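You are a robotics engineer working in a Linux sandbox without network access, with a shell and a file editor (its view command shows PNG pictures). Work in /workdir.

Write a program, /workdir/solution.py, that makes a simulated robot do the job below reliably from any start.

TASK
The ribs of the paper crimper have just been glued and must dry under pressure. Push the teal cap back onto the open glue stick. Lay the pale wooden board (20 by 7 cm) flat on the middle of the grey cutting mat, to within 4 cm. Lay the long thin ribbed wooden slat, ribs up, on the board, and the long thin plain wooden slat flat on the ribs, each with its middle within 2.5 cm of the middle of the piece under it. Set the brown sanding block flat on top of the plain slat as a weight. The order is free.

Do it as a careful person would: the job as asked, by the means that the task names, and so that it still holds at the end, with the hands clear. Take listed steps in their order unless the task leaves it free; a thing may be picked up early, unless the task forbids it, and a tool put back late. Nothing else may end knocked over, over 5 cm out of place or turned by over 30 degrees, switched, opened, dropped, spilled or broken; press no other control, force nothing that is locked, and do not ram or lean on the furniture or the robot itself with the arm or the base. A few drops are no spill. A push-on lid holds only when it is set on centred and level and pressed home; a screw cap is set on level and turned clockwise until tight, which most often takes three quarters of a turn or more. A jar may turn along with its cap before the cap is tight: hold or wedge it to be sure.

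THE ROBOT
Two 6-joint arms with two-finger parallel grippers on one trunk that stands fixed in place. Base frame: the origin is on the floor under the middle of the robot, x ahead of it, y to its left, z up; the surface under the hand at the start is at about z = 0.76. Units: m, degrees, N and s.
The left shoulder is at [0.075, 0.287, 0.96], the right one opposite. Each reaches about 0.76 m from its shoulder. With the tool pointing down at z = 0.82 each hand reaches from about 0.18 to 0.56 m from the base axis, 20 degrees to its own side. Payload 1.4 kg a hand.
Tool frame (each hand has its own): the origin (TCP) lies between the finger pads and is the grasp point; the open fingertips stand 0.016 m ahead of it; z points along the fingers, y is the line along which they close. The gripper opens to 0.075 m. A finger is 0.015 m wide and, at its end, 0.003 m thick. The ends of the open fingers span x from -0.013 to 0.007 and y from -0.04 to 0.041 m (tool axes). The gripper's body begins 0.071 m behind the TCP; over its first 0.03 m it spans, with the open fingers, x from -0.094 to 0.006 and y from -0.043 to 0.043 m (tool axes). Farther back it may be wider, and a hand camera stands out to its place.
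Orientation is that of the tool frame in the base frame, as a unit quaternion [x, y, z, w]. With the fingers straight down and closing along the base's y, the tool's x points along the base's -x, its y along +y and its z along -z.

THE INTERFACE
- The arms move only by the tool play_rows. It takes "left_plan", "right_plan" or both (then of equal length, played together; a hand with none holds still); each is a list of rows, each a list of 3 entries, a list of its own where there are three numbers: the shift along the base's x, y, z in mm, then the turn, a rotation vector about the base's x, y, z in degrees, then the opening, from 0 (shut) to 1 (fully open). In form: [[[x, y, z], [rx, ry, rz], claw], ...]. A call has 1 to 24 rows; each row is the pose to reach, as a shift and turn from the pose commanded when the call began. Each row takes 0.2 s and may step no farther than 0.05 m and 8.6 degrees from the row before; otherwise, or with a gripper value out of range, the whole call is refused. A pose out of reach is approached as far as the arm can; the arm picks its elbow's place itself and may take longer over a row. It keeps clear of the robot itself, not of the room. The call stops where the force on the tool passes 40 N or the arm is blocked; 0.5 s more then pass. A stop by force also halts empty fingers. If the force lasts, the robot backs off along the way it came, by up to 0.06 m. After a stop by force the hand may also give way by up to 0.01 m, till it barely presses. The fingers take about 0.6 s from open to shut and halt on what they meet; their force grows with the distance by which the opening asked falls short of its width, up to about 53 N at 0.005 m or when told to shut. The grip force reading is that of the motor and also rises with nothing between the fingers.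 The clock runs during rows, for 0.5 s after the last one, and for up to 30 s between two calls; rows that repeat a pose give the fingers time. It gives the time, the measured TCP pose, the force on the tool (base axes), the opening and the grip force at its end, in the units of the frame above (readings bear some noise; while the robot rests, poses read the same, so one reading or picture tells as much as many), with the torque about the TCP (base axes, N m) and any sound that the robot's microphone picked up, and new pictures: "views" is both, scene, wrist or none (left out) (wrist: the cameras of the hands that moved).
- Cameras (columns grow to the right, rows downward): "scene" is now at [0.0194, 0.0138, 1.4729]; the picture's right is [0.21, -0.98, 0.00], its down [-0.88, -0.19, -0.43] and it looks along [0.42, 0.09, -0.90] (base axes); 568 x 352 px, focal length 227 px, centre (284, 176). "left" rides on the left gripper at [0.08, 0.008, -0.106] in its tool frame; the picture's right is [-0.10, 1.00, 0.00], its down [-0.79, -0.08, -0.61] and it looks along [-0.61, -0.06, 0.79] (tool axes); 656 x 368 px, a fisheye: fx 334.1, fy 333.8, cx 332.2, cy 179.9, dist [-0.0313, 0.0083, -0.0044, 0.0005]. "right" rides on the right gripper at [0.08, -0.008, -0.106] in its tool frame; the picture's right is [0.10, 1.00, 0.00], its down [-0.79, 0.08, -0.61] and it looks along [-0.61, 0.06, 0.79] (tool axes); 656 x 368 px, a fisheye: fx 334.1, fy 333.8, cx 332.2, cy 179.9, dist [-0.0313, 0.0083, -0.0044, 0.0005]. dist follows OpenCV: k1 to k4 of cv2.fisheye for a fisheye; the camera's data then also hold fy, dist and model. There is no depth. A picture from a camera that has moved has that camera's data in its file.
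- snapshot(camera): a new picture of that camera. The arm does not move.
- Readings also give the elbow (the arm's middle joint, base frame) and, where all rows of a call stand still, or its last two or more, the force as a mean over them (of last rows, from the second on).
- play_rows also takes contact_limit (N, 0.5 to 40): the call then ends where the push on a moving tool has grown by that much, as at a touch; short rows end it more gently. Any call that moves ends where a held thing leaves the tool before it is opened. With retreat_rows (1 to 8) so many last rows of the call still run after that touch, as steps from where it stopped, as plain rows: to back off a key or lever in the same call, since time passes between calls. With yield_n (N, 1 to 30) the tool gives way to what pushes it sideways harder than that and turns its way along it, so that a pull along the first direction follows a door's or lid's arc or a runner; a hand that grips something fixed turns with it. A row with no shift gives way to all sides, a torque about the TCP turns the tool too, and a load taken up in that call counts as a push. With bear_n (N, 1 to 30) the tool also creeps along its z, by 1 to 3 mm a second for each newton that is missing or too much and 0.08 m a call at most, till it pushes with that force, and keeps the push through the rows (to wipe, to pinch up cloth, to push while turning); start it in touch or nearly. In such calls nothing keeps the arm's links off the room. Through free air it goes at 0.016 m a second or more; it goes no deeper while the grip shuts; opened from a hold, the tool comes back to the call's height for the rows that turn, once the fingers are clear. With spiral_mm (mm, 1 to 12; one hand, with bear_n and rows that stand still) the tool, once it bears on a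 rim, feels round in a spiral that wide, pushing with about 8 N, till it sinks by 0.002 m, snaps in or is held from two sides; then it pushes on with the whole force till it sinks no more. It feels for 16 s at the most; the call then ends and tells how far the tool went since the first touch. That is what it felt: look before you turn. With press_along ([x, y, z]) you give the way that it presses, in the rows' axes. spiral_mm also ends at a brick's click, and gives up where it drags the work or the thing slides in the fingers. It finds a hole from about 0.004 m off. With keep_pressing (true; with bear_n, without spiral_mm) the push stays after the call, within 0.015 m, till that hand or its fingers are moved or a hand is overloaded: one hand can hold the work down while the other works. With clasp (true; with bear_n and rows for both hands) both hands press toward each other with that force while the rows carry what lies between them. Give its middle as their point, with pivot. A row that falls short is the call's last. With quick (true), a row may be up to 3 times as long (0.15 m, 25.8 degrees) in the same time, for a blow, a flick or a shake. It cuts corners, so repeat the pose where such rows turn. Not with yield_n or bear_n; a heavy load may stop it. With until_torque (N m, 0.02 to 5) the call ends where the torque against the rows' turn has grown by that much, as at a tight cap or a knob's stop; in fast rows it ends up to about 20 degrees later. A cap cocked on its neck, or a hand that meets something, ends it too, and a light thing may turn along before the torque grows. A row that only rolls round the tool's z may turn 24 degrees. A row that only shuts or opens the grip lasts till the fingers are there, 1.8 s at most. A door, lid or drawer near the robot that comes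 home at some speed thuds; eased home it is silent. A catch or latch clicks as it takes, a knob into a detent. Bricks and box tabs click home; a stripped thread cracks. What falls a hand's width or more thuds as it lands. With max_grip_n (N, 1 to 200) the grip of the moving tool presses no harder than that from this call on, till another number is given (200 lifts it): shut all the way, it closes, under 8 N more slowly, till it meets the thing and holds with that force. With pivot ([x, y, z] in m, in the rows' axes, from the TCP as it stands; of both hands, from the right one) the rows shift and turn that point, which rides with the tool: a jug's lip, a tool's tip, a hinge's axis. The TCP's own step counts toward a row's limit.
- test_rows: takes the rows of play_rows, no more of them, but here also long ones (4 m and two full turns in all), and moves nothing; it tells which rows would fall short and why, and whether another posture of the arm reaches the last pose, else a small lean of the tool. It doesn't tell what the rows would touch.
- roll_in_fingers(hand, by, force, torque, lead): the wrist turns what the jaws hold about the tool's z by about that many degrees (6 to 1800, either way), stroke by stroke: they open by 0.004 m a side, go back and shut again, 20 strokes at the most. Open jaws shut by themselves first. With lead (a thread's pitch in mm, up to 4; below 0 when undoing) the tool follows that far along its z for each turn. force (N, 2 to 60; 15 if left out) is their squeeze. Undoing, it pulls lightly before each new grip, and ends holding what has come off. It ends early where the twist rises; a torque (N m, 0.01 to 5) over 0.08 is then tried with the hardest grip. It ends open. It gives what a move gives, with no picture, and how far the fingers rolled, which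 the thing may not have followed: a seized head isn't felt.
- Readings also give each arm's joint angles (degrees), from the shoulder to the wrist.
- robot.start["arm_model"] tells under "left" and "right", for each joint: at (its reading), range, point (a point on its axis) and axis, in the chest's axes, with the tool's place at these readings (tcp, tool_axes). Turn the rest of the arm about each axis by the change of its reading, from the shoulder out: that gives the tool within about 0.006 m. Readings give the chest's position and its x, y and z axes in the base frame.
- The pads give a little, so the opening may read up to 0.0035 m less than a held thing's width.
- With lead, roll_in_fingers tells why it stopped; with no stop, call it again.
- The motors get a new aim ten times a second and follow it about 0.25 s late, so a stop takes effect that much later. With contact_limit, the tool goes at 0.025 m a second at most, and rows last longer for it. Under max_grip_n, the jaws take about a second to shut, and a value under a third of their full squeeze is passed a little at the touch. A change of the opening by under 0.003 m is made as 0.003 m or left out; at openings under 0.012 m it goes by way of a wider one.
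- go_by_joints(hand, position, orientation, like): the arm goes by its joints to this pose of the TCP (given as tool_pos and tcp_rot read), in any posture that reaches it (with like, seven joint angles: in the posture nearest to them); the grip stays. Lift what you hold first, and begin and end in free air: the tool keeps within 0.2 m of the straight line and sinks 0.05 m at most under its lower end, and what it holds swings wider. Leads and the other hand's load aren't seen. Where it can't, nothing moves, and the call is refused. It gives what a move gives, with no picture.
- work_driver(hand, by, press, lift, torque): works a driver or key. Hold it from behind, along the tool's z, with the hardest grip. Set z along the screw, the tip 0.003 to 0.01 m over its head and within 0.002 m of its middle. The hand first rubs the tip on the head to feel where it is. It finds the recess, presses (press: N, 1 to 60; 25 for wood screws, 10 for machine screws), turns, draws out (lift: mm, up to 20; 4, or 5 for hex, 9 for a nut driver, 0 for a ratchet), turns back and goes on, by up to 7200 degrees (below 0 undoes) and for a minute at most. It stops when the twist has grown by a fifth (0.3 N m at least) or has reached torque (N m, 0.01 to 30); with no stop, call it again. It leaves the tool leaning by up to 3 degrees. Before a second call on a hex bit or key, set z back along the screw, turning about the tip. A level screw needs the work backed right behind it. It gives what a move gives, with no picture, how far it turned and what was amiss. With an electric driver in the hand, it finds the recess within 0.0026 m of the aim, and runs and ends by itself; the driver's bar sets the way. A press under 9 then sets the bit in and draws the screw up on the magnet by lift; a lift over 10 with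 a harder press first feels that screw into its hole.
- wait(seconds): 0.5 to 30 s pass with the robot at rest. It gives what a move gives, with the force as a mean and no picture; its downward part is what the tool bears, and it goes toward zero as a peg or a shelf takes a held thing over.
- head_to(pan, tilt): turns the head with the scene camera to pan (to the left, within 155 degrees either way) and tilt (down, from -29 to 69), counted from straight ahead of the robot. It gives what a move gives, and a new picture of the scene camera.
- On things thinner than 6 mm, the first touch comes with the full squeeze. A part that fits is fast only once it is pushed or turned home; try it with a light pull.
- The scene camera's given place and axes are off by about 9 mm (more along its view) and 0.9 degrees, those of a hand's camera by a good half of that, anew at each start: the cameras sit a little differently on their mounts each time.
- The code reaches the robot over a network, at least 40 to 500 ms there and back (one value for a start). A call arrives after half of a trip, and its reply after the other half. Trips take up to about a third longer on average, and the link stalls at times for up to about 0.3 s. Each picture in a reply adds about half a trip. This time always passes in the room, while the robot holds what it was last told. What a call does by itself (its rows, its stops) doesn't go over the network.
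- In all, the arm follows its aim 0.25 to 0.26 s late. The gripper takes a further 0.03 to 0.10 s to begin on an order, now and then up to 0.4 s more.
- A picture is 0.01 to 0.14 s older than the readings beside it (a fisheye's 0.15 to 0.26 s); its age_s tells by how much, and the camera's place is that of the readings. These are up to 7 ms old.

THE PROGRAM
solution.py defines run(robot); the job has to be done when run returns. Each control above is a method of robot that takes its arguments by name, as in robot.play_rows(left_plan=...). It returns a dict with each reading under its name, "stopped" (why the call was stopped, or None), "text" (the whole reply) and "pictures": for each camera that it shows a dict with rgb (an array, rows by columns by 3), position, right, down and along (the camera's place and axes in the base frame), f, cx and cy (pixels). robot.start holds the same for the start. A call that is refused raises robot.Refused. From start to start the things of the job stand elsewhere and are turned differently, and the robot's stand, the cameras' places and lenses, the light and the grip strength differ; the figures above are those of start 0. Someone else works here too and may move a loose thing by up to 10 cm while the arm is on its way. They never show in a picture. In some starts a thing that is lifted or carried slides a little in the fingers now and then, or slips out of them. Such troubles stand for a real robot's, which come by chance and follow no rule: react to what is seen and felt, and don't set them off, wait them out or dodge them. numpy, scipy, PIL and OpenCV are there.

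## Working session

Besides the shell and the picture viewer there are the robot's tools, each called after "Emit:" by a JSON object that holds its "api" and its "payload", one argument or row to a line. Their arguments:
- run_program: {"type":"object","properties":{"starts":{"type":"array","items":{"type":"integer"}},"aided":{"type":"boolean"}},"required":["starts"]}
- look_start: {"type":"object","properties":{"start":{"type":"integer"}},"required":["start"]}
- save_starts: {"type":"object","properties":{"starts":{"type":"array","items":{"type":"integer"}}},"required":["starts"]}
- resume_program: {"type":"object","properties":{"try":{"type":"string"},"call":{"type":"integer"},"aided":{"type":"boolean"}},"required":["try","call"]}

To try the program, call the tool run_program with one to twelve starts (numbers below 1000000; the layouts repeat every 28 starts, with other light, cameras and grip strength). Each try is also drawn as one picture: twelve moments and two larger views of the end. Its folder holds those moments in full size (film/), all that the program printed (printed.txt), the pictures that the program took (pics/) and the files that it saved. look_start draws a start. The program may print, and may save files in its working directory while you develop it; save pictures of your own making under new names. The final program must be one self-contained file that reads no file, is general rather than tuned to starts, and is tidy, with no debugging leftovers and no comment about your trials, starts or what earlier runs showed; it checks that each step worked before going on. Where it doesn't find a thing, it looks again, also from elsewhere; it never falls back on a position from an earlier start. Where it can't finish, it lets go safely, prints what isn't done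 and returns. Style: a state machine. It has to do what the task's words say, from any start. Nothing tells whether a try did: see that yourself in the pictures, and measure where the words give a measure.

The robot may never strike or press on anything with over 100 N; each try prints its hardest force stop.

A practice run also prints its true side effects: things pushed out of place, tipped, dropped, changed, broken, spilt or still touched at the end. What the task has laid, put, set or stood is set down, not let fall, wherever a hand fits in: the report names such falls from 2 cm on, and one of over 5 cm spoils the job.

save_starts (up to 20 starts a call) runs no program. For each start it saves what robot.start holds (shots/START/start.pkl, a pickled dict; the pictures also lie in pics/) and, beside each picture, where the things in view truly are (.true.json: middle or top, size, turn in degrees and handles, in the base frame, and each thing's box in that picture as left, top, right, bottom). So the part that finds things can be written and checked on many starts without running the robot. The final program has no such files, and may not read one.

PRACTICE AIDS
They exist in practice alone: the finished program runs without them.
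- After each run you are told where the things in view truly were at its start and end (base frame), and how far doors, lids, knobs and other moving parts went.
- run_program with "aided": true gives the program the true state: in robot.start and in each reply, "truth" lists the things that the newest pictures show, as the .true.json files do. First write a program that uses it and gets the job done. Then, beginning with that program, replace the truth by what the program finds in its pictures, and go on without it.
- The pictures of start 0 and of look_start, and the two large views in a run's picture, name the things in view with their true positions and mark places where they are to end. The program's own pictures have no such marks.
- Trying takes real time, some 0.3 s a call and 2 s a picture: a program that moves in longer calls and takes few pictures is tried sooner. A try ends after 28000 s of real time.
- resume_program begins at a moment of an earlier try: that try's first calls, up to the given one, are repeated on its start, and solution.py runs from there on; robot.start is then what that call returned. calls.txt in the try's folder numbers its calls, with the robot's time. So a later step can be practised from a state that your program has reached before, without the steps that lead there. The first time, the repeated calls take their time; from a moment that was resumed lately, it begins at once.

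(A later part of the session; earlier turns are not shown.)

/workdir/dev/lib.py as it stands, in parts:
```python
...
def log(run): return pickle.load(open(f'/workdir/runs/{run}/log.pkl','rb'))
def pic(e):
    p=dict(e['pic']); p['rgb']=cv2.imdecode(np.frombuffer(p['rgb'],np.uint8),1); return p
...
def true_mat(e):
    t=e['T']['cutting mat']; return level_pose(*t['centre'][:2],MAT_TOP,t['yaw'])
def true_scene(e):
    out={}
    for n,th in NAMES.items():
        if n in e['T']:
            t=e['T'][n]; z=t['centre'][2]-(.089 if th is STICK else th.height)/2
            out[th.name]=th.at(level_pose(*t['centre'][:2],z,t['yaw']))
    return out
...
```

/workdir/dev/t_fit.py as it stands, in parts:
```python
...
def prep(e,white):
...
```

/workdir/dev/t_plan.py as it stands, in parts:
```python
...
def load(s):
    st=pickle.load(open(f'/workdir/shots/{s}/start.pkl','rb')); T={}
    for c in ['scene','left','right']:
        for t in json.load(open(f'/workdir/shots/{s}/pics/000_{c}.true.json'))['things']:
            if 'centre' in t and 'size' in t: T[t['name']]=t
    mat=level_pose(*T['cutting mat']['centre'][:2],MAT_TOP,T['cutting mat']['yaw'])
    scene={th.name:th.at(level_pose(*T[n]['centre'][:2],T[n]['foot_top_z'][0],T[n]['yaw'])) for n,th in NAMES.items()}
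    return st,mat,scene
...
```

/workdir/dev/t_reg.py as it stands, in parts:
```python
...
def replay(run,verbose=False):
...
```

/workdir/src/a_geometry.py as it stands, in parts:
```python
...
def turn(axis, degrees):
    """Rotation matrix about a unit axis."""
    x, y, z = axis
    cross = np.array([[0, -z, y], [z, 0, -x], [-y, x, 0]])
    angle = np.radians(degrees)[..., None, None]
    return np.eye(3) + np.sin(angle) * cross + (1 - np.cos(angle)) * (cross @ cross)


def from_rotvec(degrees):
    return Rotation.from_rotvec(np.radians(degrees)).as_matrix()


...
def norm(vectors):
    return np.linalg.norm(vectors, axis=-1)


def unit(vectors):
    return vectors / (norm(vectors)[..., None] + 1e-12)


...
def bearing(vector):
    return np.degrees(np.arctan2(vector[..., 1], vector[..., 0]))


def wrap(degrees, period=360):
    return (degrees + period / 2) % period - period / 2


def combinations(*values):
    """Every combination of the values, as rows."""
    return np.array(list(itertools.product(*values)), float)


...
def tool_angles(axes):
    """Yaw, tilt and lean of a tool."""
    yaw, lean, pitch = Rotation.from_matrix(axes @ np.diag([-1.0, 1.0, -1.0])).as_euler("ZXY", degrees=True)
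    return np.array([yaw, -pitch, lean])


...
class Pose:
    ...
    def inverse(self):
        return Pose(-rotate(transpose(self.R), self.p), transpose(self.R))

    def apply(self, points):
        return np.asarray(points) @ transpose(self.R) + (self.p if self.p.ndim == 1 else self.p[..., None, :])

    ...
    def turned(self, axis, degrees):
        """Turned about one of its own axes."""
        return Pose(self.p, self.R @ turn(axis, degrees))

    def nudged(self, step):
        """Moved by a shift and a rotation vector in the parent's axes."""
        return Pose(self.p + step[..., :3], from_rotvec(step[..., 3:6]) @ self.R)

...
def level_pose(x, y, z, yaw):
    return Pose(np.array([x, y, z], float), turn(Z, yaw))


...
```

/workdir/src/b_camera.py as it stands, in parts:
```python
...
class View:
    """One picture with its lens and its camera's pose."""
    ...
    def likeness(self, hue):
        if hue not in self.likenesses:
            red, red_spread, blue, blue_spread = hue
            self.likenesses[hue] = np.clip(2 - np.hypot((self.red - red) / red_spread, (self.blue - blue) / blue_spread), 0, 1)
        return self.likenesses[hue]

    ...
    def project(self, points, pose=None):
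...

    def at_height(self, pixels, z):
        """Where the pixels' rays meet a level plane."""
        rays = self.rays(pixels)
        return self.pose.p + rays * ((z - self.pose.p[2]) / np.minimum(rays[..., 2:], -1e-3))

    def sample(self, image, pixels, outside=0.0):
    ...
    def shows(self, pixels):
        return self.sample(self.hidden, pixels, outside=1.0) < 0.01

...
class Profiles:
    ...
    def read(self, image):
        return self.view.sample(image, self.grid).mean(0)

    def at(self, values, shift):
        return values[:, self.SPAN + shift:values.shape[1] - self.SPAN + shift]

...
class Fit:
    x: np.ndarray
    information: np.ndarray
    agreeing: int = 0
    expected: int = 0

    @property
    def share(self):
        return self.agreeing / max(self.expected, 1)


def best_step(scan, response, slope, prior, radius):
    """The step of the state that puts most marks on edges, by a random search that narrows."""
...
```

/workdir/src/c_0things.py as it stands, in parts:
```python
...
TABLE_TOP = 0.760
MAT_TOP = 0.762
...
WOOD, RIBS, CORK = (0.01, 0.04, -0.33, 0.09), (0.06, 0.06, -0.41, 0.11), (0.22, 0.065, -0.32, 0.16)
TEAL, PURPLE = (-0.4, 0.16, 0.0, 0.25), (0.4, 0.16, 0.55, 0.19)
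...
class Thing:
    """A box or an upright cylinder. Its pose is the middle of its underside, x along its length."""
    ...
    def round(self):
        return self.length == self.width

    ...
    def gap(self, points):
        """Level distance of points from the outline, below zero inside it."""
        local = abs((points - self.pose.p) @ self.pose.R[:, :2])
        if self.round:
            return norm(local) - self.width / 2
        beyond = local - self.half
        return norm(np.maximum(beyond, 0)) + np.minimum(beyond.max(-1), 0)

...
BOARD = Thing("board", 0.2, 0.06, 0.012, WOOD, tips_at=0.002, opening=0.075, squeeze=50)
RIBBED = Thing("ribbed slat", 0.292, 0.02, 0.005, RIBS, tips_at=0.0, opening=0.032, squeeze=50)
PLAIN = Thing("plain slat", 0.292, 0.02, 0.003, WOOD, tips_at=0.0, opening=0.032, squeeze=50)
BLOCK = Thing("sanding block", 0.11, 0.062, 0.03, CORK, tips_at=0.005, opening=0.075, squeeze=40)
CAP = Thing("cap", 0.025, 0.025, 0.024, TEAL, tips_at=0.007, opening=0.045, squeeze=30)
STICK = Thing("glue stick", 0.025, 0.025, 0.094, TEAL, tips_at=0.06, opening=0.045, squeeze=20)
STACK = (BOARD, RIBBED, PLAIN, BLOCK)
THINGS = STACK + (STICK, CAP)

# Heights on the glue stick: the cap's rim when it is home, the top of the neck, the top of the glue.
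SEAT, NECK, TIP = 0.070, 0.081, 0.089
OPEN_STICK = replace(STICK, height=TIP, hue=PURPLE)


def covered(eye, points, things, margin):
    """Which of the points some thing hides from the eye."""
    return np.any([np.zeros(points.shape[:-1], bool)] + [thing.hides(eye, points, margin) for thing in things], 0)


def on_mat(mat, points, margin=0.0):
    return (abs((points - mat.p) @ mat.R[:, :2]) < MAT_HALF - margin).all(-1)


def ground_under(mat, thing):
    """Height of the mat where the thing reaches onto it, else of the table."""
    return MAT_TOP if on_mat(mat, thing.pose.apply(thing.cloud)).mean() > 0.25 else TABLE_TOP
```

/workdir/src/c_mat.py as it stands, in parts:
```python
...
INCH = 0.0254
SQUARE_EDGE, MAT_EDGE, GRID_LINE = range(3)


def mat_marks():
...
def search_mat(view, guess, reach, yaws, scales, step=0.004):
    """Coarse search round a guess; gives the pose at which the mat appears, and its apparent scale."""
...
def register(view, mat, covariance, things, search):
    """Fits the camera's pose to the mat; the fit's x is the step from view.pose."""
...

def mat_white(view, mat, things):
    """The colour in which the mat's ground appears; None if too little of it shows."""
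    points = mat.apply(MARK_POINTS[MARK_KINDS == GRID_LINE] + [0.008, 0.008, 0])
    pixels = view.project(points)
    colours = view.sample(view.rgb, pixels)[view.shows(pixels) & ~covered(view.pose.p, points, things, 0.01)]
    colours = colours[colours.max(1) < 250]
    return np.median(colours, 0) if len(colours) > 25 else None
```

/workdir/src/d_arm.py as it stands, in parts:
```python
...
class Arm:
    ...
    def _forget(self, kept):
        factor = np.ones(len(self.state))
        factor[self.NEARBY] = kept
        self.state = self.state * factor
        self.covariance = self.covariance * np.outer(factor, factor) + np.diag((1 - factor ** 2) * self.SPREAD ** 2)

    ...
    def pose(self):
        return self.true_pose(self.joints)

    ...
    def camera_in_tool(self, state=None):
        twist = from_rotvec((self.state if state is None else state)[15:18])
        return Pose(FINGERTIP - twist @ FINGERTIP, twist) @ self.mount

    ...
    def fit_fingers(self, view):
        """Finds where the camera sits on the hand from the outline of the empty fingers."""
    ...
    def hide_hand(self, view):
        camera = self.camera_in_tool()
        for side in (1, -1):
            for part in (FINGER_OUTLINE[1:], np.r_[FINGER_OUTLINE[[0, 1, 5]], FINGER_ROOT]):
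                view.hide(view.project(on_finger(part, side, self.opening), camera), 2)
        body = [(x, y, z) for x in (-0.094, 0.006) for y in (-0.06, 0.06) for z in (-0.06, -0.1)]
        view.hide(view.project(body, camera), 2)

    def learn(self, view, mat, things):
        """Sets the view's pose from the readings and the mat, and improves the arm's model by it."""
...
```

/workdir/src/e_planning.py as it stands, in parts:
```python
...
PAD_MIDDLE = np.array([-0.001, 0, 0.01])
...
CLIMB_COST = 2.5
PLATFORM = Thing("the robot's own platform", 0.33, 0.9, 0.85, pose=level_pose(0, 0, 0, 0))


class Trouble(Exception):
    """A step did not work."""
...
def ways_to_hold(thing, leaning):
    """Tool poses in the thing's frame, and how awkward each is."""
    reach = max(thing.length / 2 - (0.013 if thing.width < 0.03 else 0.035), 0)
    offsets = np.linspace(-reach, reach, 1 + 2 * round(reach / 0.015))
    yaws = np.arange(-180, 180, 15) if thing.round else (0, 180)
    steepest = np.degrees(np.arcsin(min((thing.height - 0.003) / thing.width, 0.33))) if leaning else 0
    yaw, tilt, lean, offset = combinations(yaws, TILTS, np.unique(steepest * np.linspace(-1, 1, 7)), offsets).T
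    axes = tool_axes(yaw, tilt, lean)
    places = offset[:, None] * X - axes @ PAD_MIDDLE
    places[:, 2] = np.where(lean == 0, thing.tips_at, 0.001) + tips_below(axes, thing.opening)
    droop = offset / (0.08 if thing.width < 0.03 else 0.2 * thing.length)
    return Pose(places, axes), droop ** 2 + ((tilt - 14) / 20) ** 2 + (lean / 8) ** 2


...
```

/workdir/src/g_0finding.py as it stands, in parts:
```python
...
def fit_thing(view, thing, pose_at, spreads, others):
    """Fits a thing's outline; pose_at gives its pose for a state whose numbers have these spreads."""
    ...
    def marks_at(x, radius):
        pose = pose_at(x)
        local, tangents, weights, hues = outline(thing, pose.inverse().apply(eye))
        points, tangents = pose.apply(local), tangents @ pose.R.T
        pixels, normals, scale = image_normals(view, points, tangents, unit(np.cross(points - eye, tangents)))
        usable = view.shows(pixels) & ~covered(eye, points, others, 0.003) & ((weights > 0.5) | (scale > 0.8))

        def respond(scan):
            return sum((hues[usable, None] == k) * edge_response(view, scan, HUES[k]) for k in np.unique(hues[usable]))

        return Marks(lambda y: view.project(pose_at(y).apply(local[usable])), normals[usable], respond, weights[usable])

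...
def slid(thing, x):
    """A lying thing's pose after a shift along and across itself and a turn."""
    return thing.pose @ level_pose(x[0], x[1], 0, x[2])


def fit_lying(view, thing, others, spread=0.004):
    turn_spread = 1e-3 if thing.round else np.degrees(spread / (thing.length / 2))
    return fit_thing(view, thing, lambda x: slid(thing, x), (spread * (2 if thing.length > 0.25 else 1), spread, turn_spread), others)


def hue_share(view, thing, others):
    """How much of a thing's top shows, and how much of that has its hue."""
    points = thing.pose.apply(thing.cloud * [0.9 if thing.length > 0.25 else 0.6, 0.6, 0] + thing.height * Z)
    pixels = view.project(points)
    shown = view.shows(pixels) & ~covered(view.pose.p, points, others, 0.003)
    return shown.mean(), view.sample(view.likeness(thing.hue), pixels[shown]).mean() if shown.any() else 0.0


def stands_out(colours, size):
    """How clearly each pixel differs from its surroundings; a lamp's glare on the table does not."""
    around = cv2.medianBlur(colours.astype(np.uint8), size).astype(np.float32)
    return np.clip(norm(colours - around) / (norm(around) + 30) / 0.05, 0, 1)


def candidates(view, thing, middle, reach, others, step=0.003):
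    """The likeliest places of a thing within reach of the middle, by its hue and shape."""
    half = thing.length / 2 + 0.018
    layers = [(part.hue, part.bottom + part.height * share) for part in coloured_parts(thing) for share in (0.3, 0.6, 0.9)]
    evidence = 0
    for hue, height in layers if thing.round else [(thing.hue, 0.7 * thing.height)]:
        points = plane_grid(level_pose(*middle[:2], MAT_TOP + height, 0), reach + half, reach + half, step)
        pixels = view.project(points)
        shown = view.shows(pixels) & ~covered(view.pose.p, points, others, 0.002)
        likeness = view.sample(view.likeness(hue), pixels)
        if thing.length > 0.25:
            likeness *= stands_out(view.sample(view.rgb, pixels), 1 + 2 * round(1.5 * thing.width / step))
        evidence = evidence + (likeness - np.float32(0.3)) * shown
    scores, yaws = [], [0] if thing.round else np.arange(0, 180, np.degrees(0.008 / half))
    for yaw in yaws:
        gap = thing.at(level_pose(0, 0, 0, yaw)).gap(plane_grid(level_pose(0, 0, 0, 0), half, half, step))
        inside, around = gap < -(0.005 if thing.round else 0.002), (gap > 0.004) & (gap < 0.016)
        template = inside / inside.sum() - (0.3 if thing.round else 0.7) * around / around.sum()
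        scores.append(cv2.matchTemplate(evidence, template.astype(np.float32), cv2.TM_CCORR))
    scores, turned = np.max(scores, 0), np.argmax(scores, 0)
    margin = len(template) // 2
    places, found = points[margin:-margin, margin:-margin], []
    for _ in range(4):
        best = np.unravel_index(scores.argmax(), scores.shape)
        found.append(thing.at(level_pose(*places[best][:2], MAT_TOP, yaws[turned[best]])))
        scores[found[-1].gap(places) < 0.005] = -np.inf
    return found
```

```bash
cd /workdir && python3 - <<'EOF'
s=open('src/g_0finding.py').read()
a=s.index("def fit_lying"); b=s.index("def stands_out")
s=s[:a]+'''def fit_lying(view, thing, others, spread=0.004):
    if thing.hue is RIBS and view.grain(thing.pose.p) > 0.0026:
        thing = replace(thing, hue=WOOD)
    turn_spread = 1e-3 if thing.round else np.degrees(spread / (thing.length / 2))
    return fit_thing(view, thing, lambda x: slid(thing, x), (spread * (2 if thing.slat else 1), spread, turn_spread), others)


def has_its_hue(view, thing, others):
    """Whether what shows of a flat thing's top has the right colour; the ribs make a slat browner."""
    points = thing.pose.apply(combinations(*(np.linspace(-0.7, 0.7, 9) * half for half in thing.half), [thing.height]))
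    pixels = view.project(points)
    pixels = pixels[view.shows(pixels) & ~covered(view.pose.p, points, others, 0.004)]
    if thing.round or len(pixels) < 15:
        return True
    if not thing.slat:
        return view.sample(view.likeness(thing.hue), pixels).mean() > 0.5
    brown = view.sample(view.red - 0.2 * (view.blue - WOOD[2]), pixels).mean()
    return (brown > np.interp(view.grain(thing.pose.p), (0.0015, 0.003), (0.045, 0.02))) == (thing.hue is RIBS)


'''+s[b:]
s=s.replace("if thing.length > 0.25:\n            likeness","if thing.slat:\n            likeness")
s=s.replace('''def candidates(view, thing, middle, reach, others, step=0.003):
    """The likeliest places of a thing within reach of the middle, by its hue and shape."""''','''def candidates(view, thing, middle, reach, others, step=0.003):
    """The likeliest places of a thing within reach of the middle and at its height, by hue and shape."""''')
s=s.replace("level_pose(*middle[:2], MAT_TOP + height, 0)","level_pose(*middle + height * Z, 0)")
s=s.replace('''        best = np.unravel_index(scores.argmax(), scores.shape)
        found.append(thing.at(level_pose(*places[best][:2], MAT_TOP, yaws[turned[best]])))
''','''        best = np.unravel_index(scores.argmax(), scores.shape)
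        if scores[best] < 0.15:
            break
        found.append(thing.at(level_pose(*places[best][:2], middle[2], yaws[turned[best]])))
''')
open('src/g_0finding.py','w').write(s)

s=open('src/b_camera.py').read()
s=s.replace('''    def at_height(self''','''    def grain(self, point):
        """Metres that a pixel spans at this point."""
        return norm(point - self.pose.p) / self.focal[0]

    def at_height(self''')
open('src/b_camera.py','w').write(s)

s=open('src/c_0things.py').read()
s=s.replace('''    @property
    def half(self):''','''    @property
    def slat(self):
        return self.length > 10 * self.width

    @property
    def half(self):''')
s=s.replace('''OPEN_STICK = replace(STICK, height=TIP, hue=PURPLE)
''','''OPEN_STICK = replace(STICK, height=TIP, hue=PURPLE)
PLATFORM = Thing("the robot's own platform", 0.33, 0.9, 0.85, pose=level_pose(0, 0, 0, 0))
''')
a=s.index("def ground_under")
s=s[:a]+'''def resting(thing, mat, others):
    """The thing at the height of what lies under its middle."""
    on_the_mat = on_mat(mat, thing.pose.apply(thing.cloud)).mean() > 0.25
    tops = [other.top for other in others if other.height < 0.04 and other.gap(thing.pose.p) < 0
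            and other.top < thing.bottom + 0.013 and THINGS.index(KINDS[other.name]) < THINGS.index(KINDS[thing.name])]
    return thing.at(level_pose(*thing.pose.p[:2], max([MAT_TOP if on_the_mat else TABLE_TOP] + tops), thing.pose.yaw))


'''
s=s.replace("THINGS = STACK + (STICK, CAP)\n","THINGS = STACK + (STICK, CAP)\nKINDS = {thing.name: thing for thing in THINGS}\n")
open('src/c_0things.py','w').write(s)

s=open('src/e_planning.py').read()
s=s.replace('''PLATFORM = Thing("the robot's own platform", 0.33, 0.9, 0.85, pose=level_pose(0, 0, 0, 0))
''','')
s=s.replace("thing.width < 0.03 else 0.035","thing.width < 0.03 else 0.035")
open('src/e_planning.py','w').write(s)
EOF
grep -n ground_under src/*.py dev/*.py | head
cat > src/g_sight.py <<'EOF'
# ---------------------------------------------------------------- keeping track

HEAD_POSES = ((0, 58), (-12, 52), (12, 64), (12, 48), (-12, 66))
HEAD_DOUBT = np.diag(np.array([0.01] * 3 + [1.0] * 3) ** 2)
WORK_REACH, MOVE_REACH = 0.36, 0.13


@dataclass
class Sighting:
    """A guess at a thing's place, and how the picture bears it out."""

    guess: Thing
    fit: Fit
    score: float

    @staticmethod
    def of(view, guess, others, trust):
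        fit = fit_lying(view, guess, others)
        agreeing = fit.agreeing * has_its_hue(view, guess.at(slid(guess, fit.x)), others)
        return Sighting(guess, fit, (agreeing + 10 * trust) / (fit.expected + 10))

    @property
    def thing(self):
        return self.guess.at(slid(self.guess, self.fit.x))

    def blended(self, view):
        """Between the guess and the fit; the nearer the camera, the more the fit counts."""
        scale = np.array([1, 1, np.degrees(2 / self.guess.length)])
        known = np.diag((0.0015 * scale) ** 2)
        noise = np.diag((0.0005 * (view.grain(self.guess.pose.p) / 0.0006) ** 2 * scale) ** 2)
        noise += np.linalg.inv(self.fit.information + np.diag((1 / scale) ** 2))
        precision = np.linalg.inv(known + noise)
        step = self.fit.x if self.fit.x @ precision @ self.fit.x > 9 else known @ precision @ self.fit.x
        return self.guess.at(slid(self.guess, step))


class Sight:
    """What the pictures have shown of the mat and the things."""

    def __init__(self, driver):
        self.driver = driver
        self.mat = None
        self.scene, self.lost, self.whites = {}, {}, {}
        self.capped = False

    def missing(self):
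        return [thing.name for thing in THINGS if thing.name not in self.scene and not (thing is CAP and self.capped)]

    def note_capped(self):
        self.capped = True
        del self.scene[CAP.name]

    def note_placed(self, thing):
        self.scene[thing.name] = thing

    def survey(self):
        """Looks with the head, from more sides while something is missing."""
        for pan, tilt in HEAD_POSES:
            view = View(self.driver.robot.head_to(pan=pan, tilt=tilt)["pictures"]["scene"])
            if self.place_head(view):
                self.update(view, "scene")
                if not self.missing():
                    break
        if self.mat is None:
            raise Trouble("the cutting mat is not found")

    def place_head(self, view):
        mat = self.mat or find_mat(view)
        fit = register(view, mat, HEAD_DOUBT, self.scene.values(), search=True)
        if fit.agreeing < 80 or fit.share < 0.6:
            return False
        self.mat, view.pose = mat, view.pose.nudged(fit.x)
        return True

    def hand_view(self, arm):
        self.driver.settle()
        return View(self.driver.robot.snapshot(camera=arm.name)["pictures"][arm.name])

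    def look(self, arm):
        """Looks with an empty hand."""
        view = self.hand_view(arm)
        if arm.finger_fits < 4:
            arm.fit_fingers(view)
        arm.hide_hand(view)
        arm.learn(view, self.mat, self.scene.values())
        if arm.calibrated:
            self.update(view, arm.name)

    def look_in_hand(self, arm, thing, grasp):
        """Looks with a hand that holds the thing; gives the tool's pose in the thing's frame."""
        view = self.hand_view(arm)
        arm.hide_hand(view)
        others = [other for other in self.scene.values() if other.name != thing.name]
        arm.learn(view, self.mat, others + [thing.at(arm.pose @ grasp.inverse())])
        self.balance(view, arm.name, others + [thing.at(arm.pose @ grasp.inverse())])
        tool = view.pose @ arm.camera_in_tool().inverse()
        grasp = fit_held(view, thing, tool, grasp, others)
        self.update(view, arm.name, thing.at(tool @ grasp.inverse()))
        return grasp

    def balance(self, view, camera, things):
        white = mat_white(view, self.mat, things)
        if white is not None:
            self.whites[camera] = white
        view.balance(self.whites.get(camera, np.ones(3)))

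    def update(self, view, camera, held=None):
        """Checks each thing against the picture, and seeks those that are not where they were."""
        scene = {**self.scene, held.name: held} if held else self.scene
        if held is None:
            self.balance(view, camera, scene.values())
        for kind in (STICK, CAP, BLOCK, BOARD, PLAIN, RIBBED):
            if (held and held.name == kind.name) or (kind is CAP and self.capped):
                continue
            others = [PLATFORM, *(thing for thing in scene.values() if thing.name != kind.name)]
            found = self.locate(view, OPEN_STICK if kind is STICK and not self.capped else kind, others)
            if found:
                scene[kind.name] = self.scene[kind.name] = kind.at(found.pose)
            elif kind.name in scene:
                self.lost[kind.name] = self.scene.pop(kind.name)
                scene.pop(kind.name, None)

    def locate(self, view, kind, others):
        known = self.scene.get(kind.name)
        last = known or self.lost.get(kind.name)
        kept = known and Sighting.of(view, kind.at(known.pose), others, trust=0.7)
        if not kept or kept.score < 0.92:
            middle, reach = (known.pose.p, MOVE_REACH) if known else (self.mat.p, WORK_REACH)
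            guesses = candidates(view, kind, np.r_[middle[:2], MAT_TOP], reach, others)
            if last and last.bottom > MAT_TOP + 0.001:
                guesses += candidates(view, kind, last.pose.p, MOVE_REACH / 2, others)
            sightings = [Sighting.of(view, resting(guess, self.mat, others), others, trust=0.3) for guess in guesses]
            best = max(sightings, key=lambda sighting: sighting.score, default=None)
            if best and best.score > max(0.6, kept.score + 0.08 if kept else 0):
                yaw = 0 if last is None else last.pose.yaw
                yaw += 0 if kind.round else wrap(best.thing.pose.yaw - yaw, 180)
                return kind.at(level_pose(*best.thing.pose.p, yaw))
        if not kept or kept.score < 0.42:
            return None
        return kept.blended(view) if kept.fit.share > 0.55 and kept.fit.agreeing >= 12 else known


EOF
python3 - <<'EOF'
s=open('/workdir/src/c_mat.py').read()
s=s.replace('''def mat_white(''','''def find_mat(view):
    """The mat's pose, taking the camera to be where it is said to be."""
    ahead = level_pose(*view.at_height(view.centre, MAT_TOP), 0)
    mat = search_mat(view, ahead, 0.25, range(-90, 90, 5), (1,), step=0.005)[0]
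    fitted = view.pose.nudged(register(view, mat, HEAD_DOUBT, [], search=True).x)
    middle, first, second = view.at_height(view.project(mat.apply([0 * X, -0.1 * X, 0.1 * X]), fitted), MAT_TOP)
    return level_pose(*middle, bearing(second - first))


def mat_white(''')
s=s.replace("SQUARE_EDGE, MAT_EDGE, GRID_LINE = range(3)\n","SQUARE_EDGE, MAT_EDGE, GRID_LINE = range(3)\nHEAD_DOUBT = np.diag(np.array([0.01] * 3 + [1.0] * 3) ** 2)\n")
open('/workdir/src/c_mat.py','w').write(s)
s=open('/workdir/src/g_sight.py').read()
s=s.replace("HEAD_DOUBT = np.diag(np.array([0.01] * 3 + [1.0] * 3) ** 2)\n","")
open('/workdir/src/g_sight.py','w').write(s)
s=open('/workdir/src/g_0finding.py').read()
s=s.replace('''def has_its_hue(''','''def fit_held(view, thing, tool, grasp, others):
    """The tool's pose in the frame of the thing that it holds, which may have slid or swung between the pads."""
    pads = tool.apply(PAD_MIDDLE)
    ahead = unit(np.cross(tool.R[:, 1], Z))
    frame = Pose(pads, np.array([ahead, tool.R[:, 1], np.cross(ahead, tool.R[:, 1])]).T)
    held = frame.inverse() @ tool @ grasp.inverse()

    def pose_at(x):
        return frame @ Pose(x[:3], from_rotvec([0, x[3], x[4]])) @ held

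    firm, loose = (fit_thing(view, thing, pose_at, (along, 0.0006, down, swing, 0.5), others)
                   for along, down, swing in ((0.0012, 0.0008, 0.6), (0.003, 0.007, 3.0)))
    fit = loose if loose.agreeing > 1.1 * firm.agreeing + 3 else firm
    return pose_at(fit.x).inverse() @ tool if fit.share > 0.5 else grasp


def has_its_hue(''')
open('/workdir/src/g_0finding.py','w').write(s)
EOF
cat > dev/replay.py <<'EOF'
# replay.py run [verbose] : feeds logged pictures to Sight, compares with the truth in the mat's frame
exec(open('/workdir/dev/lib.py').read())
run=sys.argv[1]; L=log(run); V=len(sys.argv)>2
st=pickle.load(open(f'/workdir/shots/{int(run.split("start")[1])%28}/start.pkl','rb'))
arms={n:Arm(n,st) for n in('left','right')}
class D:
    def settle(s): pass
    def snapshot(s,camera): return {'pictures':{camera:pic(e)}}
    def head_to(s,**k): return {'pictures':{'scene':pic(e)}}
d=D(); d.robot=d; S=Sight(d); HEAD_POSES=HEAD_POSES[:1]; R=[]; held=None; t0=time.time()
def rel(t,e):  # true thing in the believed frame
    return t.at(S.mat@flip@true_mat(e).inverse()@t.pose)
for k,e in enumerate(L[:int(sys.argv[3]) if len(sys.argv)>3 else 70]):
    if k<2: continue
    T=true_scene(e); note=''
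    if e['capped'] and not S.capped: S.note_capped(); held=None
    if e['cam']=='scene':
        S.survey()
        if k==2: flip=level_pose(0,0,0,round((true_mat(e).yaw-S.mat.yaw)/180)*180); note=f'mat off {(S.mat.p-true_mat(e).p)*1e3} {wrap(S.mat.yaw-true_mat(e).yaw,180):.1f}'
    else:
        a=arms[e['cam']]; a._forget(np.exp(-np.linalg.norm(e['joints']-a.joints)/25)); a.joints=e['joints']; a.opening=e['opening']
        if e['held']:
            th=KINDS[e['held'][0]]
            if held is None: held=(th,Pose(*e['held'][1:]))
            g0=Pose(*e['held'][1:]); g=S.look_in_hand(a,*held); held=(th,g); c=[0,0,(.089 if th is STICK else th.height)/2]; t=rel(T[th.name],e)
            tc=t.pose.p+c; ax=turn(Z,tool_angles(a.pose.R)[0])
            E=[np.r_[(tc-(a.pose@x.inverse()).apply(c))@ax*1e3,0 if th.round else wrap(t.pose.yaw-(a.pose@x.inverse()).yaw,180)] for x in (g0,g)]
            pit=np.degrees(np.arccos(min(1,(g0.R.T@g.R)[2,2]))); pit=np.degrees(np.arccos(min(1,(g0.R@g.R.T)[2,2])))
            R.append(dict(run=run,k=k,name=th.name,kind='held',err0=E[0],err=E[1],pit=pit)); note=f'held {th.name[:6]} {E[0].round(1)} -> {E[1].round(1)} pitch {pit:.1f}'
        else:
            if held:
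                t=rel(T[held[0].name],e); z=np.array([.76,.762,.774,.779,.782]); S.note_placed(t.at(level_pose(*t.pose.p[:2]+[.001,.001],z[abs(z-t.bottom+1e-5).argmin()],t.pose.yaw))); held=None
            S.look(a)
    errs=[]
    for n,t in S.scene.items():
        if held and n==held[0].name: continue
        u=rel(T[n],e); dd=u.pose.inverse()@t.pose; er=np.r_[dd.p*1e3,0 if t.round else wrap(dd.yaw,180)]
        R.append(dict(run=run,k=k,name=n,kind='lying',err=er,tag=e['tag'],dist=0 if e['cam']=='scene' else norm(a.pose.p-t.pose.p)))
        if (abs(er)>[6 if t.slat else 4,4,3.5,2]).any() and k>2: errs.append(f'{n[:6]}{er.round(0)}')
    if V or errs or S.missing() or k==2: print(run[4:],k,e['cam'][0],e['tag'][:5],note if V or k==2 else '',*errs,S.missing() or '')
print(run,'%.0fs'%(time.time()-t0))
pickle.dump(R,open(f'/tmp/rep_{run}.pkl','wb'))
EOF
python3 dev/replay.py 013_start6 v
```

```text
start6 2 s surve mat off [15.392 14.278  0.   ] 0.7 ['ribbed slat']
start6 3 l surve  ['ribbed slat']
start6 4 r surve  ribbed[17. -1.  0.  0.] 
start6 5 r appro  ribbed[17. -1.  0.  0.] 
start6 6 r appro  ribbed[17. -1.  0.  0.] 
start6 7 r carry held cap [-0.8  1.  -0.2  0. ] -> [-0.5  0.9  0.1  0. ] pitch 0.0 ribbed[17. -1.  0.  0.] 
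start6 8 r carry held cap [-0.8  0.7 -0.2  0. ] -> [-0.7  0.7  0.2  0. ] pitch 0.0 ribbed[18.  0.  0.  0.] 
start6 9 r press held cap [-0.8  1.6 -0.7  0. ] -> [-1.1  1.6 -0.1  0. ] pitch 0.0 ribbed[18.  0.  0.  0.] 
start6 10 r press held cap [-0.7  1.3 -0.6  0. ] -> [-1.1  1.3 -0.1  0. ] pitch 0.0 ribbed[18.  0.  0.  0.] 
start6 11 r relea  ribbed[19.  0.  0.  0.] 
start6 12 r relea  
start6 13 r appro  
start6 14 r appro  
start6 15 r carry held board [ 0.1  0.8 -1.  -0.5] -> [ 0.8  0.7 -0.2 -0.4] pitch 0.1 
start6 16 r carry held board [-1.   0.4 -0.1 -0. ] -> [-0.1  0.4  0.9  0. ] pitch 0.1 
start6 17 r set_d held board [-0.3 -0.1 -0.6  0. ] -> [ 0.5 -0.2  0.5  0.1] pitch 0.1 
start6 18 r relea  
start6 19 r relea  
start6 20 r appro  
start6 21 r appro  
start6 22 r carry held ribbed [ 0.2 -0.1 -0.5 -0.2] -> [ 0.2  0.1 -0.8 -0.1] pitch 0.0 
start6 23 r carry held ribbed [ 0.1 -0.3  0.4  0.1] -> [ 0.1 -0.1 -0.1  0.3] pitch 0.0 
start6 24 r set_d held ribbed [-0.2 -0.  -0.4  0.1] -> [-0.2  0.1 -1.   0.2] pitch 0.1 
start6 25 r relea  
start6 26 r relea  
start6 27 r appro  
start6 28 r appro  
start6 29 r carry held plain  [-0.6  0.9 -0.3 -0.3] -> [-0.5  1.2 -0.1 -0.2] pitch 0.0 
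start6 30 r carry held plain  [-1.  -0.5 -0.7 -0.2] -> [-1.  -0.6 -0.4  0.2] pitch 0.0 
start6 31 r set_d held plain  [-0.1 -0.5  0.4 -0.2] -> [-0.1 -0.6  0.8  0.2] pitch 0.0 
start6 32 r relea  
start6 33 r relea  
start6 34 r appro  
start6 35 r appro  
start6 36 r carry held plain  [ 0.5 -0.4 -0.4 -0.3] -> [ 0.5 -0.4 -0.2  0.2] pitch 0.1 
start6 37 r carry held plain  [ 0.9 -0.3 -0.1  0.3] -> [ 0.9 -0.4  0.1  0.8] pitch 0.1 
start6 38 r set_d held plain  [-0.1 -0.2  0.6 -0.4] -> [-0.1 -0.2  0.9  0.1] pitch 0.1 
start6 39 r relea  
start6 40 r relea  
start6 41 r appro  
start6 42 r appro  
start6 43 r carry held sandin [-0.1  0.7 -0.6 -0. ] -> [-1.   0.7  0.5 -0.2] pitch 0.6 plain [-49.  19.  -5.   1.] 
start6 44 r carry held sandin [ 0.3 -0.7 -4.9  0.2] -> [ 0.8 -0.8 -1.6  0.2] pitch 1.4 plain [-49.  19.  -5.   1.] 
start6 45 r set_d held sandin [-0.1  0.1 -4.7  0. ] -> [-0.2 -0.2 -0.8  0.3] pitch 1.2 plain [-49.  19.  -5.   1.] 
start6 46 r relea  plain [-49.  19.  -5.   1.] 
start6 47 r relea  plain [-49.  19.  -5.   1.] ['ribbed slat']
start6 48 s surve  plain [ 1.  2. -5.  0.] ['ribbed slat']
013_start6 127s
```

View /tmp/m.png

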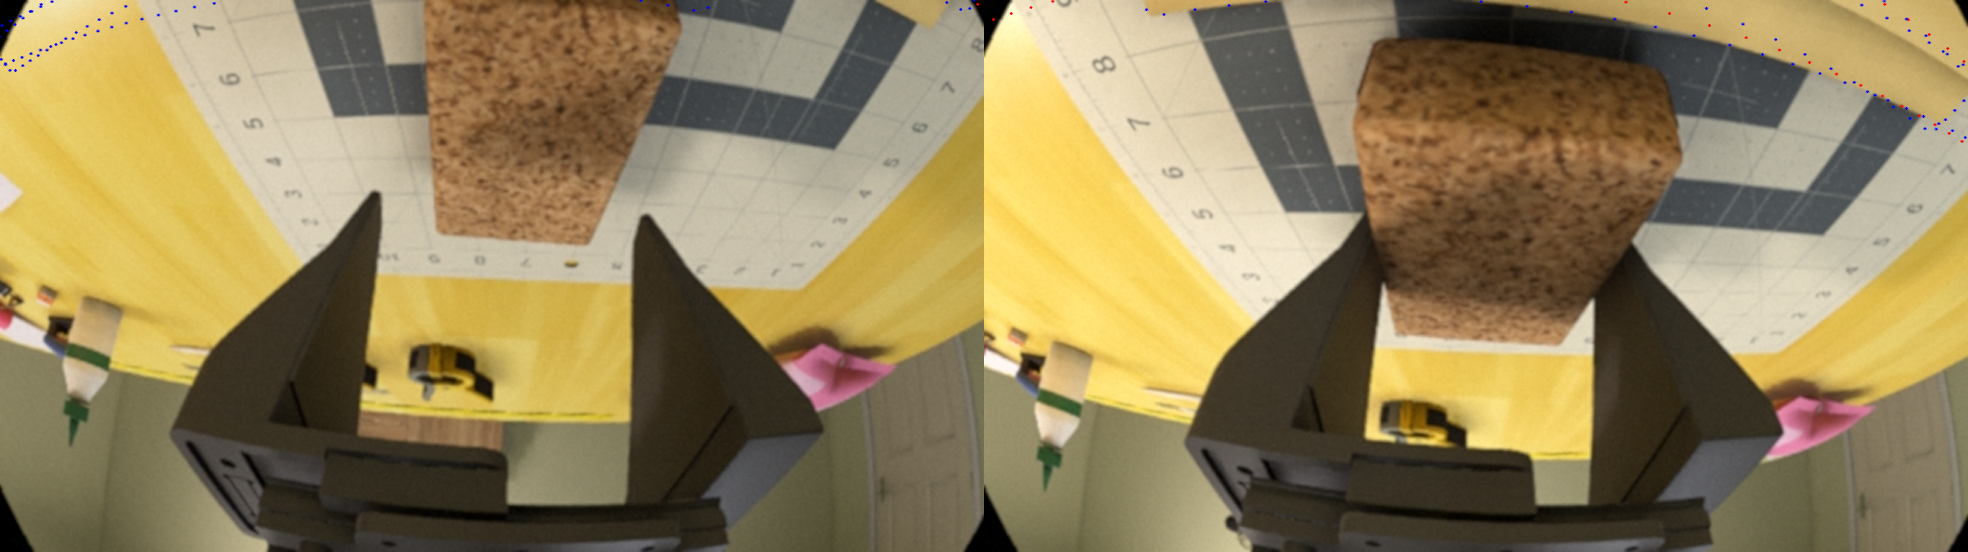

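```bash
cd /workdir && python3 - <<'EOF'
s=open('src/g_0finding.py').read()
s=s.replace('''        usable = view.shows(pixels) & ~covered(eye, points, others, 0.003) & ((weights > 0.5) | (scale > 0.8))
''','''        blends_in = covered(eye, 2 * points - eye, [other for other in others if other.hue is thing.hue is WOOD], 0.002)
        usable = view.shows(pixels) & ~covered(eye, points, others, 0.003) & ((weights > 0.5) | (scale > 0.8))
        weights = np.where(blends_in, 0.45, weights)
''')
open('src/g_0finding.py','w').write(s)
s=open('src/g_sight.py').read()
s=s.replace('''        return Sighting(guess, fit, (agreeing + 10 * trust) / (fit.expected + 10))''','''        unseen = 8 + 50 * guess.length
        return Sighting(guess, fit, (agreeing + trust * unseen) / (fit.expected + unseen))''')
open('src/g_sight.py','w').write(s)
s=open('dev/replay.py').read()
s=s.replace("return t.at(S.mat@flip@true_mat(e).inverse()@t.pose)","return t.at(S.mat@level_pose(0,0,0,round((true_mat(e).yaw-S.mat.yaw)/180)*180)@true_mat(e).inverse()@t.pose)")
open('dev/replay.py','w').write(s)
EOF
DBG=ribb:2,4,5,8 python3 dev/replay.py 013_start6 v 9 | grep trust
```

```text
       2 trust 0.3 guess [9. 2. 0.] fit [2. 2. 0.] -0.3 79 82 score 0.06
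       2 trust 0.3 guess [135. 432.   0.] fit [135. 430.   0.] -0.2 0 0 score 0.30
       2 trust 0.3 guess [-144.    4.    0.] fit [-129.    3.    0.] -0.4 50 82 score 0.06
       2 trust 0.3 guess [-18. 433.   0.] fit [-18. 431.   0.] -0.5 3 34 score 0.12
       4 trust 0.3 guess [17.  2.  0.] fit [17. -1.  0.] 0.3 46 47 score 0.76
       4 trust 0.3 guess [141. 425.   0.] fit [155. 426.   0.] 2.4 21 52 score 0.09
       4 trust 0.3 guess [-87.  14.   0.] fit [-84.   3.   0.] -3.0 17 33 score 0.43
       4 trust 0.3 guess [121.  -9.   0.] fit [120.  -6.   0.] -3.6 13 54 score 0.09
       5 trust 0.7 guess [17. -1.  0.] fit [17. -1.  0.] 0.3 0 0 score 0.70
       8 trust 0.7 guess [17. -1.  0.] fit [21.  2.  0.] 0.6 28 39 score 0.71
       8 trust 0.3 guess [-15.  10.   0.] fit [-3.  5.  0.] -3.7 22 35 score 0.50
       8 trust 0.3 guess [-21.  -4.   0.] fit [-21.  -5.   0.] 4.6 16 27 score 0.46
       8 trust 0.3 guess [138.   0.   0.] fit [137.  -3.   0.] -3.0 21 68 score 0.07
       8 trust 0.3 guess [-23.  27.   0.] fit [-22.  23.   0.] -12.4 10 35 score 0.12
```

View /tmp/m.png

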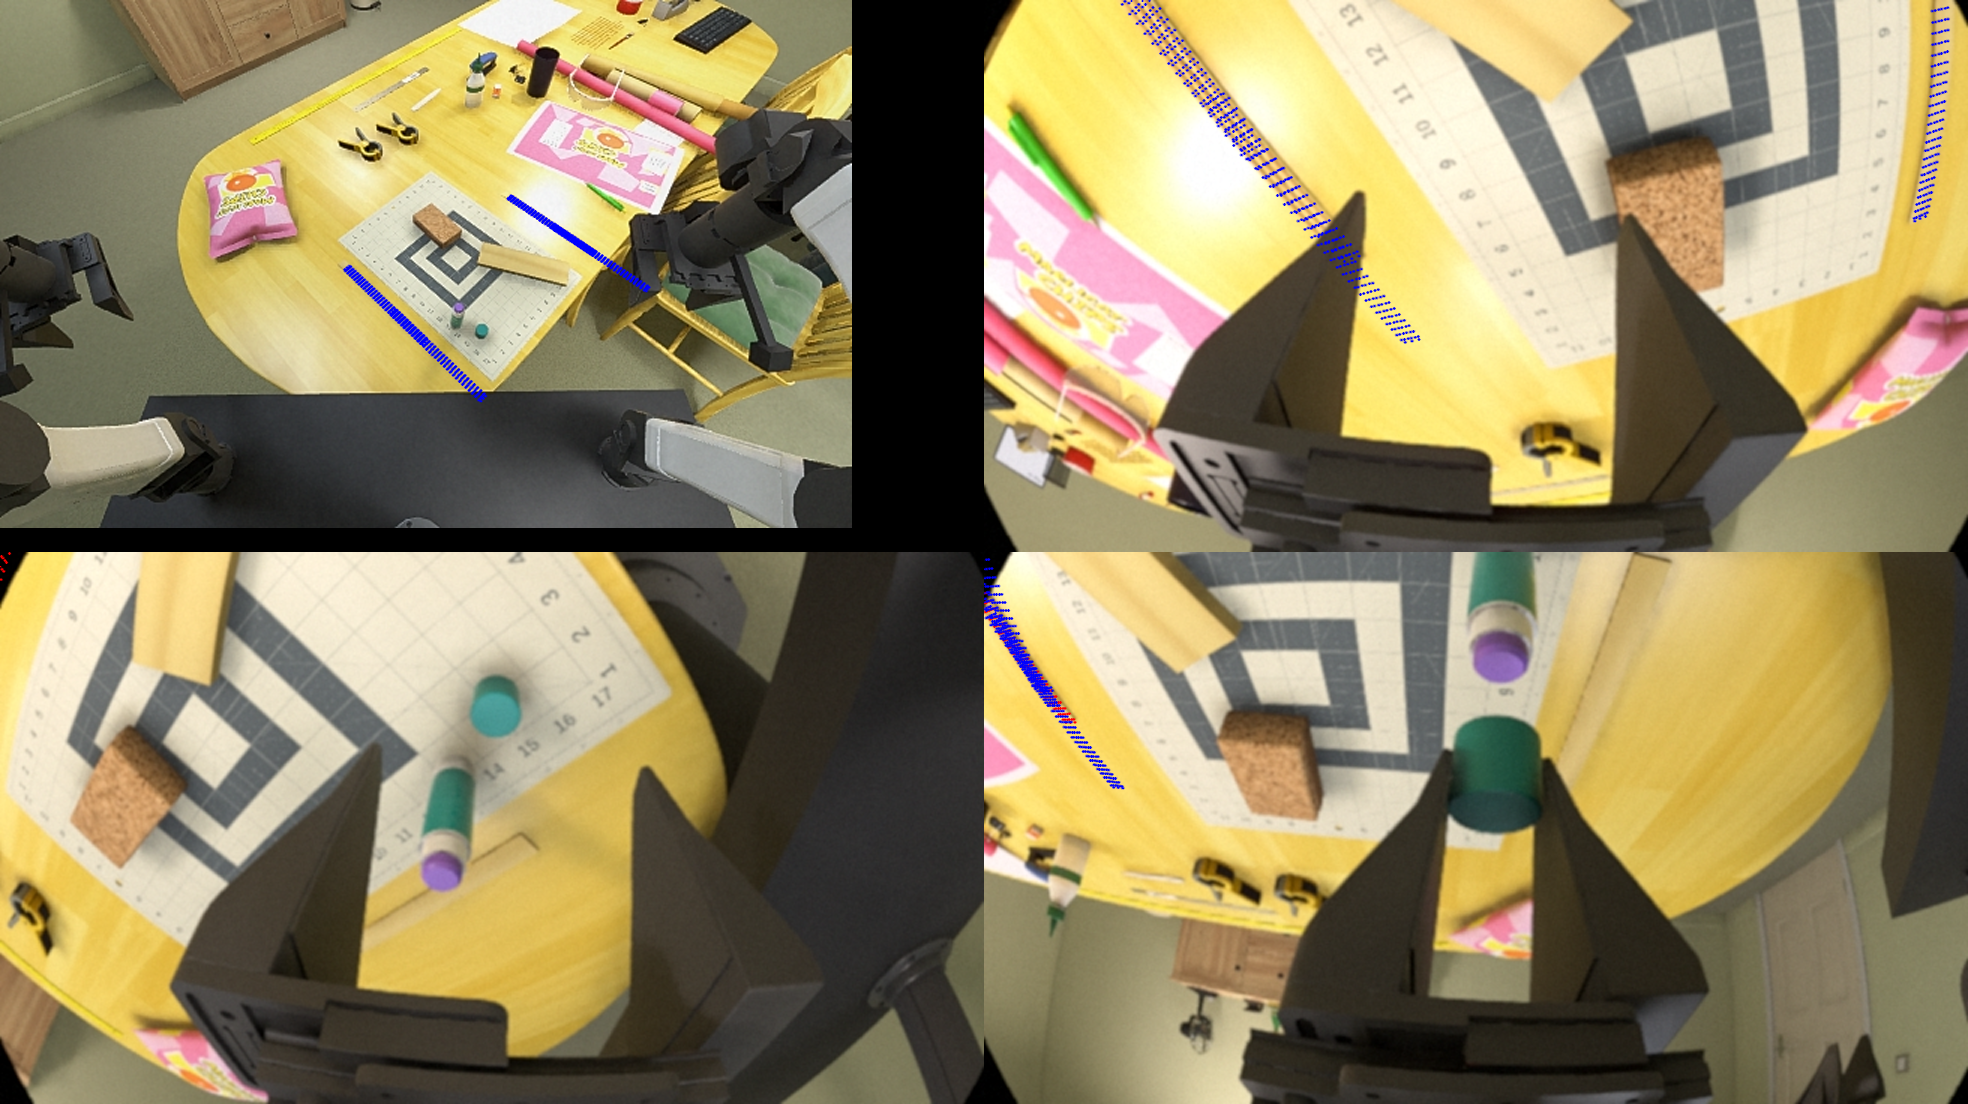

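```bash
cd /workdir && cat > dev/t_br.py <<'EOF'
import sys; A=sys.argv[1:]; __name__='x'
exec(open('/workdir/dev/t_fit.py').read())
for run in A:
    e=log(run)[2]; v,sc,mat=prep(e,{}); out=[]
    for n in ('ribbed slat','plain slat'):
        t=sc[n]; f=fit_lying(v,t,[PLATFORM]); t=t.at(slid(t,f.x))
        pts=t.pose.apply(combinations(np.linspace(-.1,.1,41),np.linspace(-.005,.005,5),[t.height])); ok=~covered(v.pose.p,pts,[PLATFORM],.003); px=v.project(pts)[ok]
        b=v.sample(v.red-.2*(v.blue+.33),px); rgb=v.sample(v.rgb,px)
        out.append(f'{n[:5]} {b.mean():.3f} p80 {np.percentile(b,80):.3f} rgb {rgb.mean(0).round()} sh {f.share:.2f}')
    print(run,*out,mat_white(v,mat,[]).round())
EOF
python3 dev/t_br.py $(ls runs | grep -E '^01[23]')
```

```text
012_start0 ribbe 0.051 p80 0.057 rgb [216. 178.  95.] sh 0.76 plain 0.011 p80 0.015 rgb [216. 187. 110.] sh 1.00 [220. 209. 170.]
012_start14 ribbe 0.066 p80 0.072 rgb [191. 157.  81.] sh 1.00 plain 0.008 p80 0.014 rgb [180. 159.  93.] sh 1.00 [186. 179. 149.]
012_start21 ribbe 0.058 p80 0.063 rgb [211. 181.  99.] sh 0.99 plain 0.004 p80 0.008 rgb [203. 186. 119.] sh 1.00 [217. 219. 195.]
012_start25 ribbe 0.058 p80 0.065 rgb [185. 163.  97.] sh 1.00 plain 0.008 p80 0.013 rgb [181. 169. 108.] sh 1.00 [182. 187. 169.]
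012_start3 ribbe 0.043 p80 0.051 rgb [232. 206. 126.] sh 0.98 plain 0.006 p80 0.010 rgb [213. 196. 123.] sh 1.00 [224. 225. 197.]
012_start8 ribbe 0.058 p80 0.064 rgb [202. 169.  95.] sh 1.00 plain 0.011 p80 0.016 rgb [201. 178. 109.] sh 0.91 [204. 195. 169.]
013_start10 ribbe 0.060 p80 0.065 rgb [188. 158.  88.] sh 1.00 plain 0.008 p80 0.014 rgb [172. 155.  99.] sh 1.00 [187. 183. 164.]
013_start11 ribbe 0.067 p80 0.072 rgb [191. 169.  97.] sh 1.00 plain 0.010 p80 0.013 rgb [189. 180. 119.] sh 1.00 [192. 198. 180.]
013_start12 ribbe 0.059 p80 0.064 rgb [187. 155.  84.] sh 1.00 plain 0.004 p80 0.009 rgb [184. 162. 102.] sh 0.98 [192. 184. 159.]
013_start13 ribbe 0.051 p80 0.057 rgb [212. 181.  99.] sh 1.00 plain 0.008 p80 0.011 rgb [200. 180. 113.] sh 0.95 [210. 209. 185.]
013_start15 ribbe 0.059 p80 0.063 rgb [193. 167.  94.] sh 0.98 plain 0.006 p80 0.009 rgb [191. 176. 114.] sh 1.00 [193. 194. 174.]
013_start16 ribbe 0.062 p80 0.068 rgb [186. 155.  84.] sh 1.00 plain 0.004 p80 0.008 rgb [175. 156.  96.] sh 1.00 [181. 178. 152.]
013_start19 ribbe 0.029 p80 0.040 rgb [228. 201. 118.] sh 0.90 plain 0.010 p80 0.016 rgb [225. 203. 128.] sh 0.96 [223. 222. 191.]
013_start20 ribbe 0.074 p80 0.082 rgb [205. 170.  96.] sh 1.00 plain 0.012 p80 0.017 rgb [189. 169. 108.] sh 0.96 [202. 197. 174.]
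013_start21 ribbe 0.059 p80 0.065 rgb [212. 181. 100.] sh 0.96 plain 0.004 p80 0.009 rgb [203. 186. 118.] sh 1.00 [218. 219. 195.]
013_start4 ribbe 0.052 p80 0.059 rgb [208. 167.  90.] sh 0.94 plain 0.007 p80 0.011 rgb [207. 175. 104.] sh 1.00 [221. 206. 172.]
013_start5 ribbe 0.057 p80 0.064 rgb [191. 162.  85.] sh 0.99 plain 0.006 p80 0.010 rgb [187. 169.  98.] sh 0.96 [183. 175. 143.]
013_start6 ribbe 0.030 p80 0.038 rgb [223. 198. 126.] sh 0.95 plain 0.007 p80 0.012 rgb [212. 193. 123.] sh 1.00 [216. 214. 192.]
```

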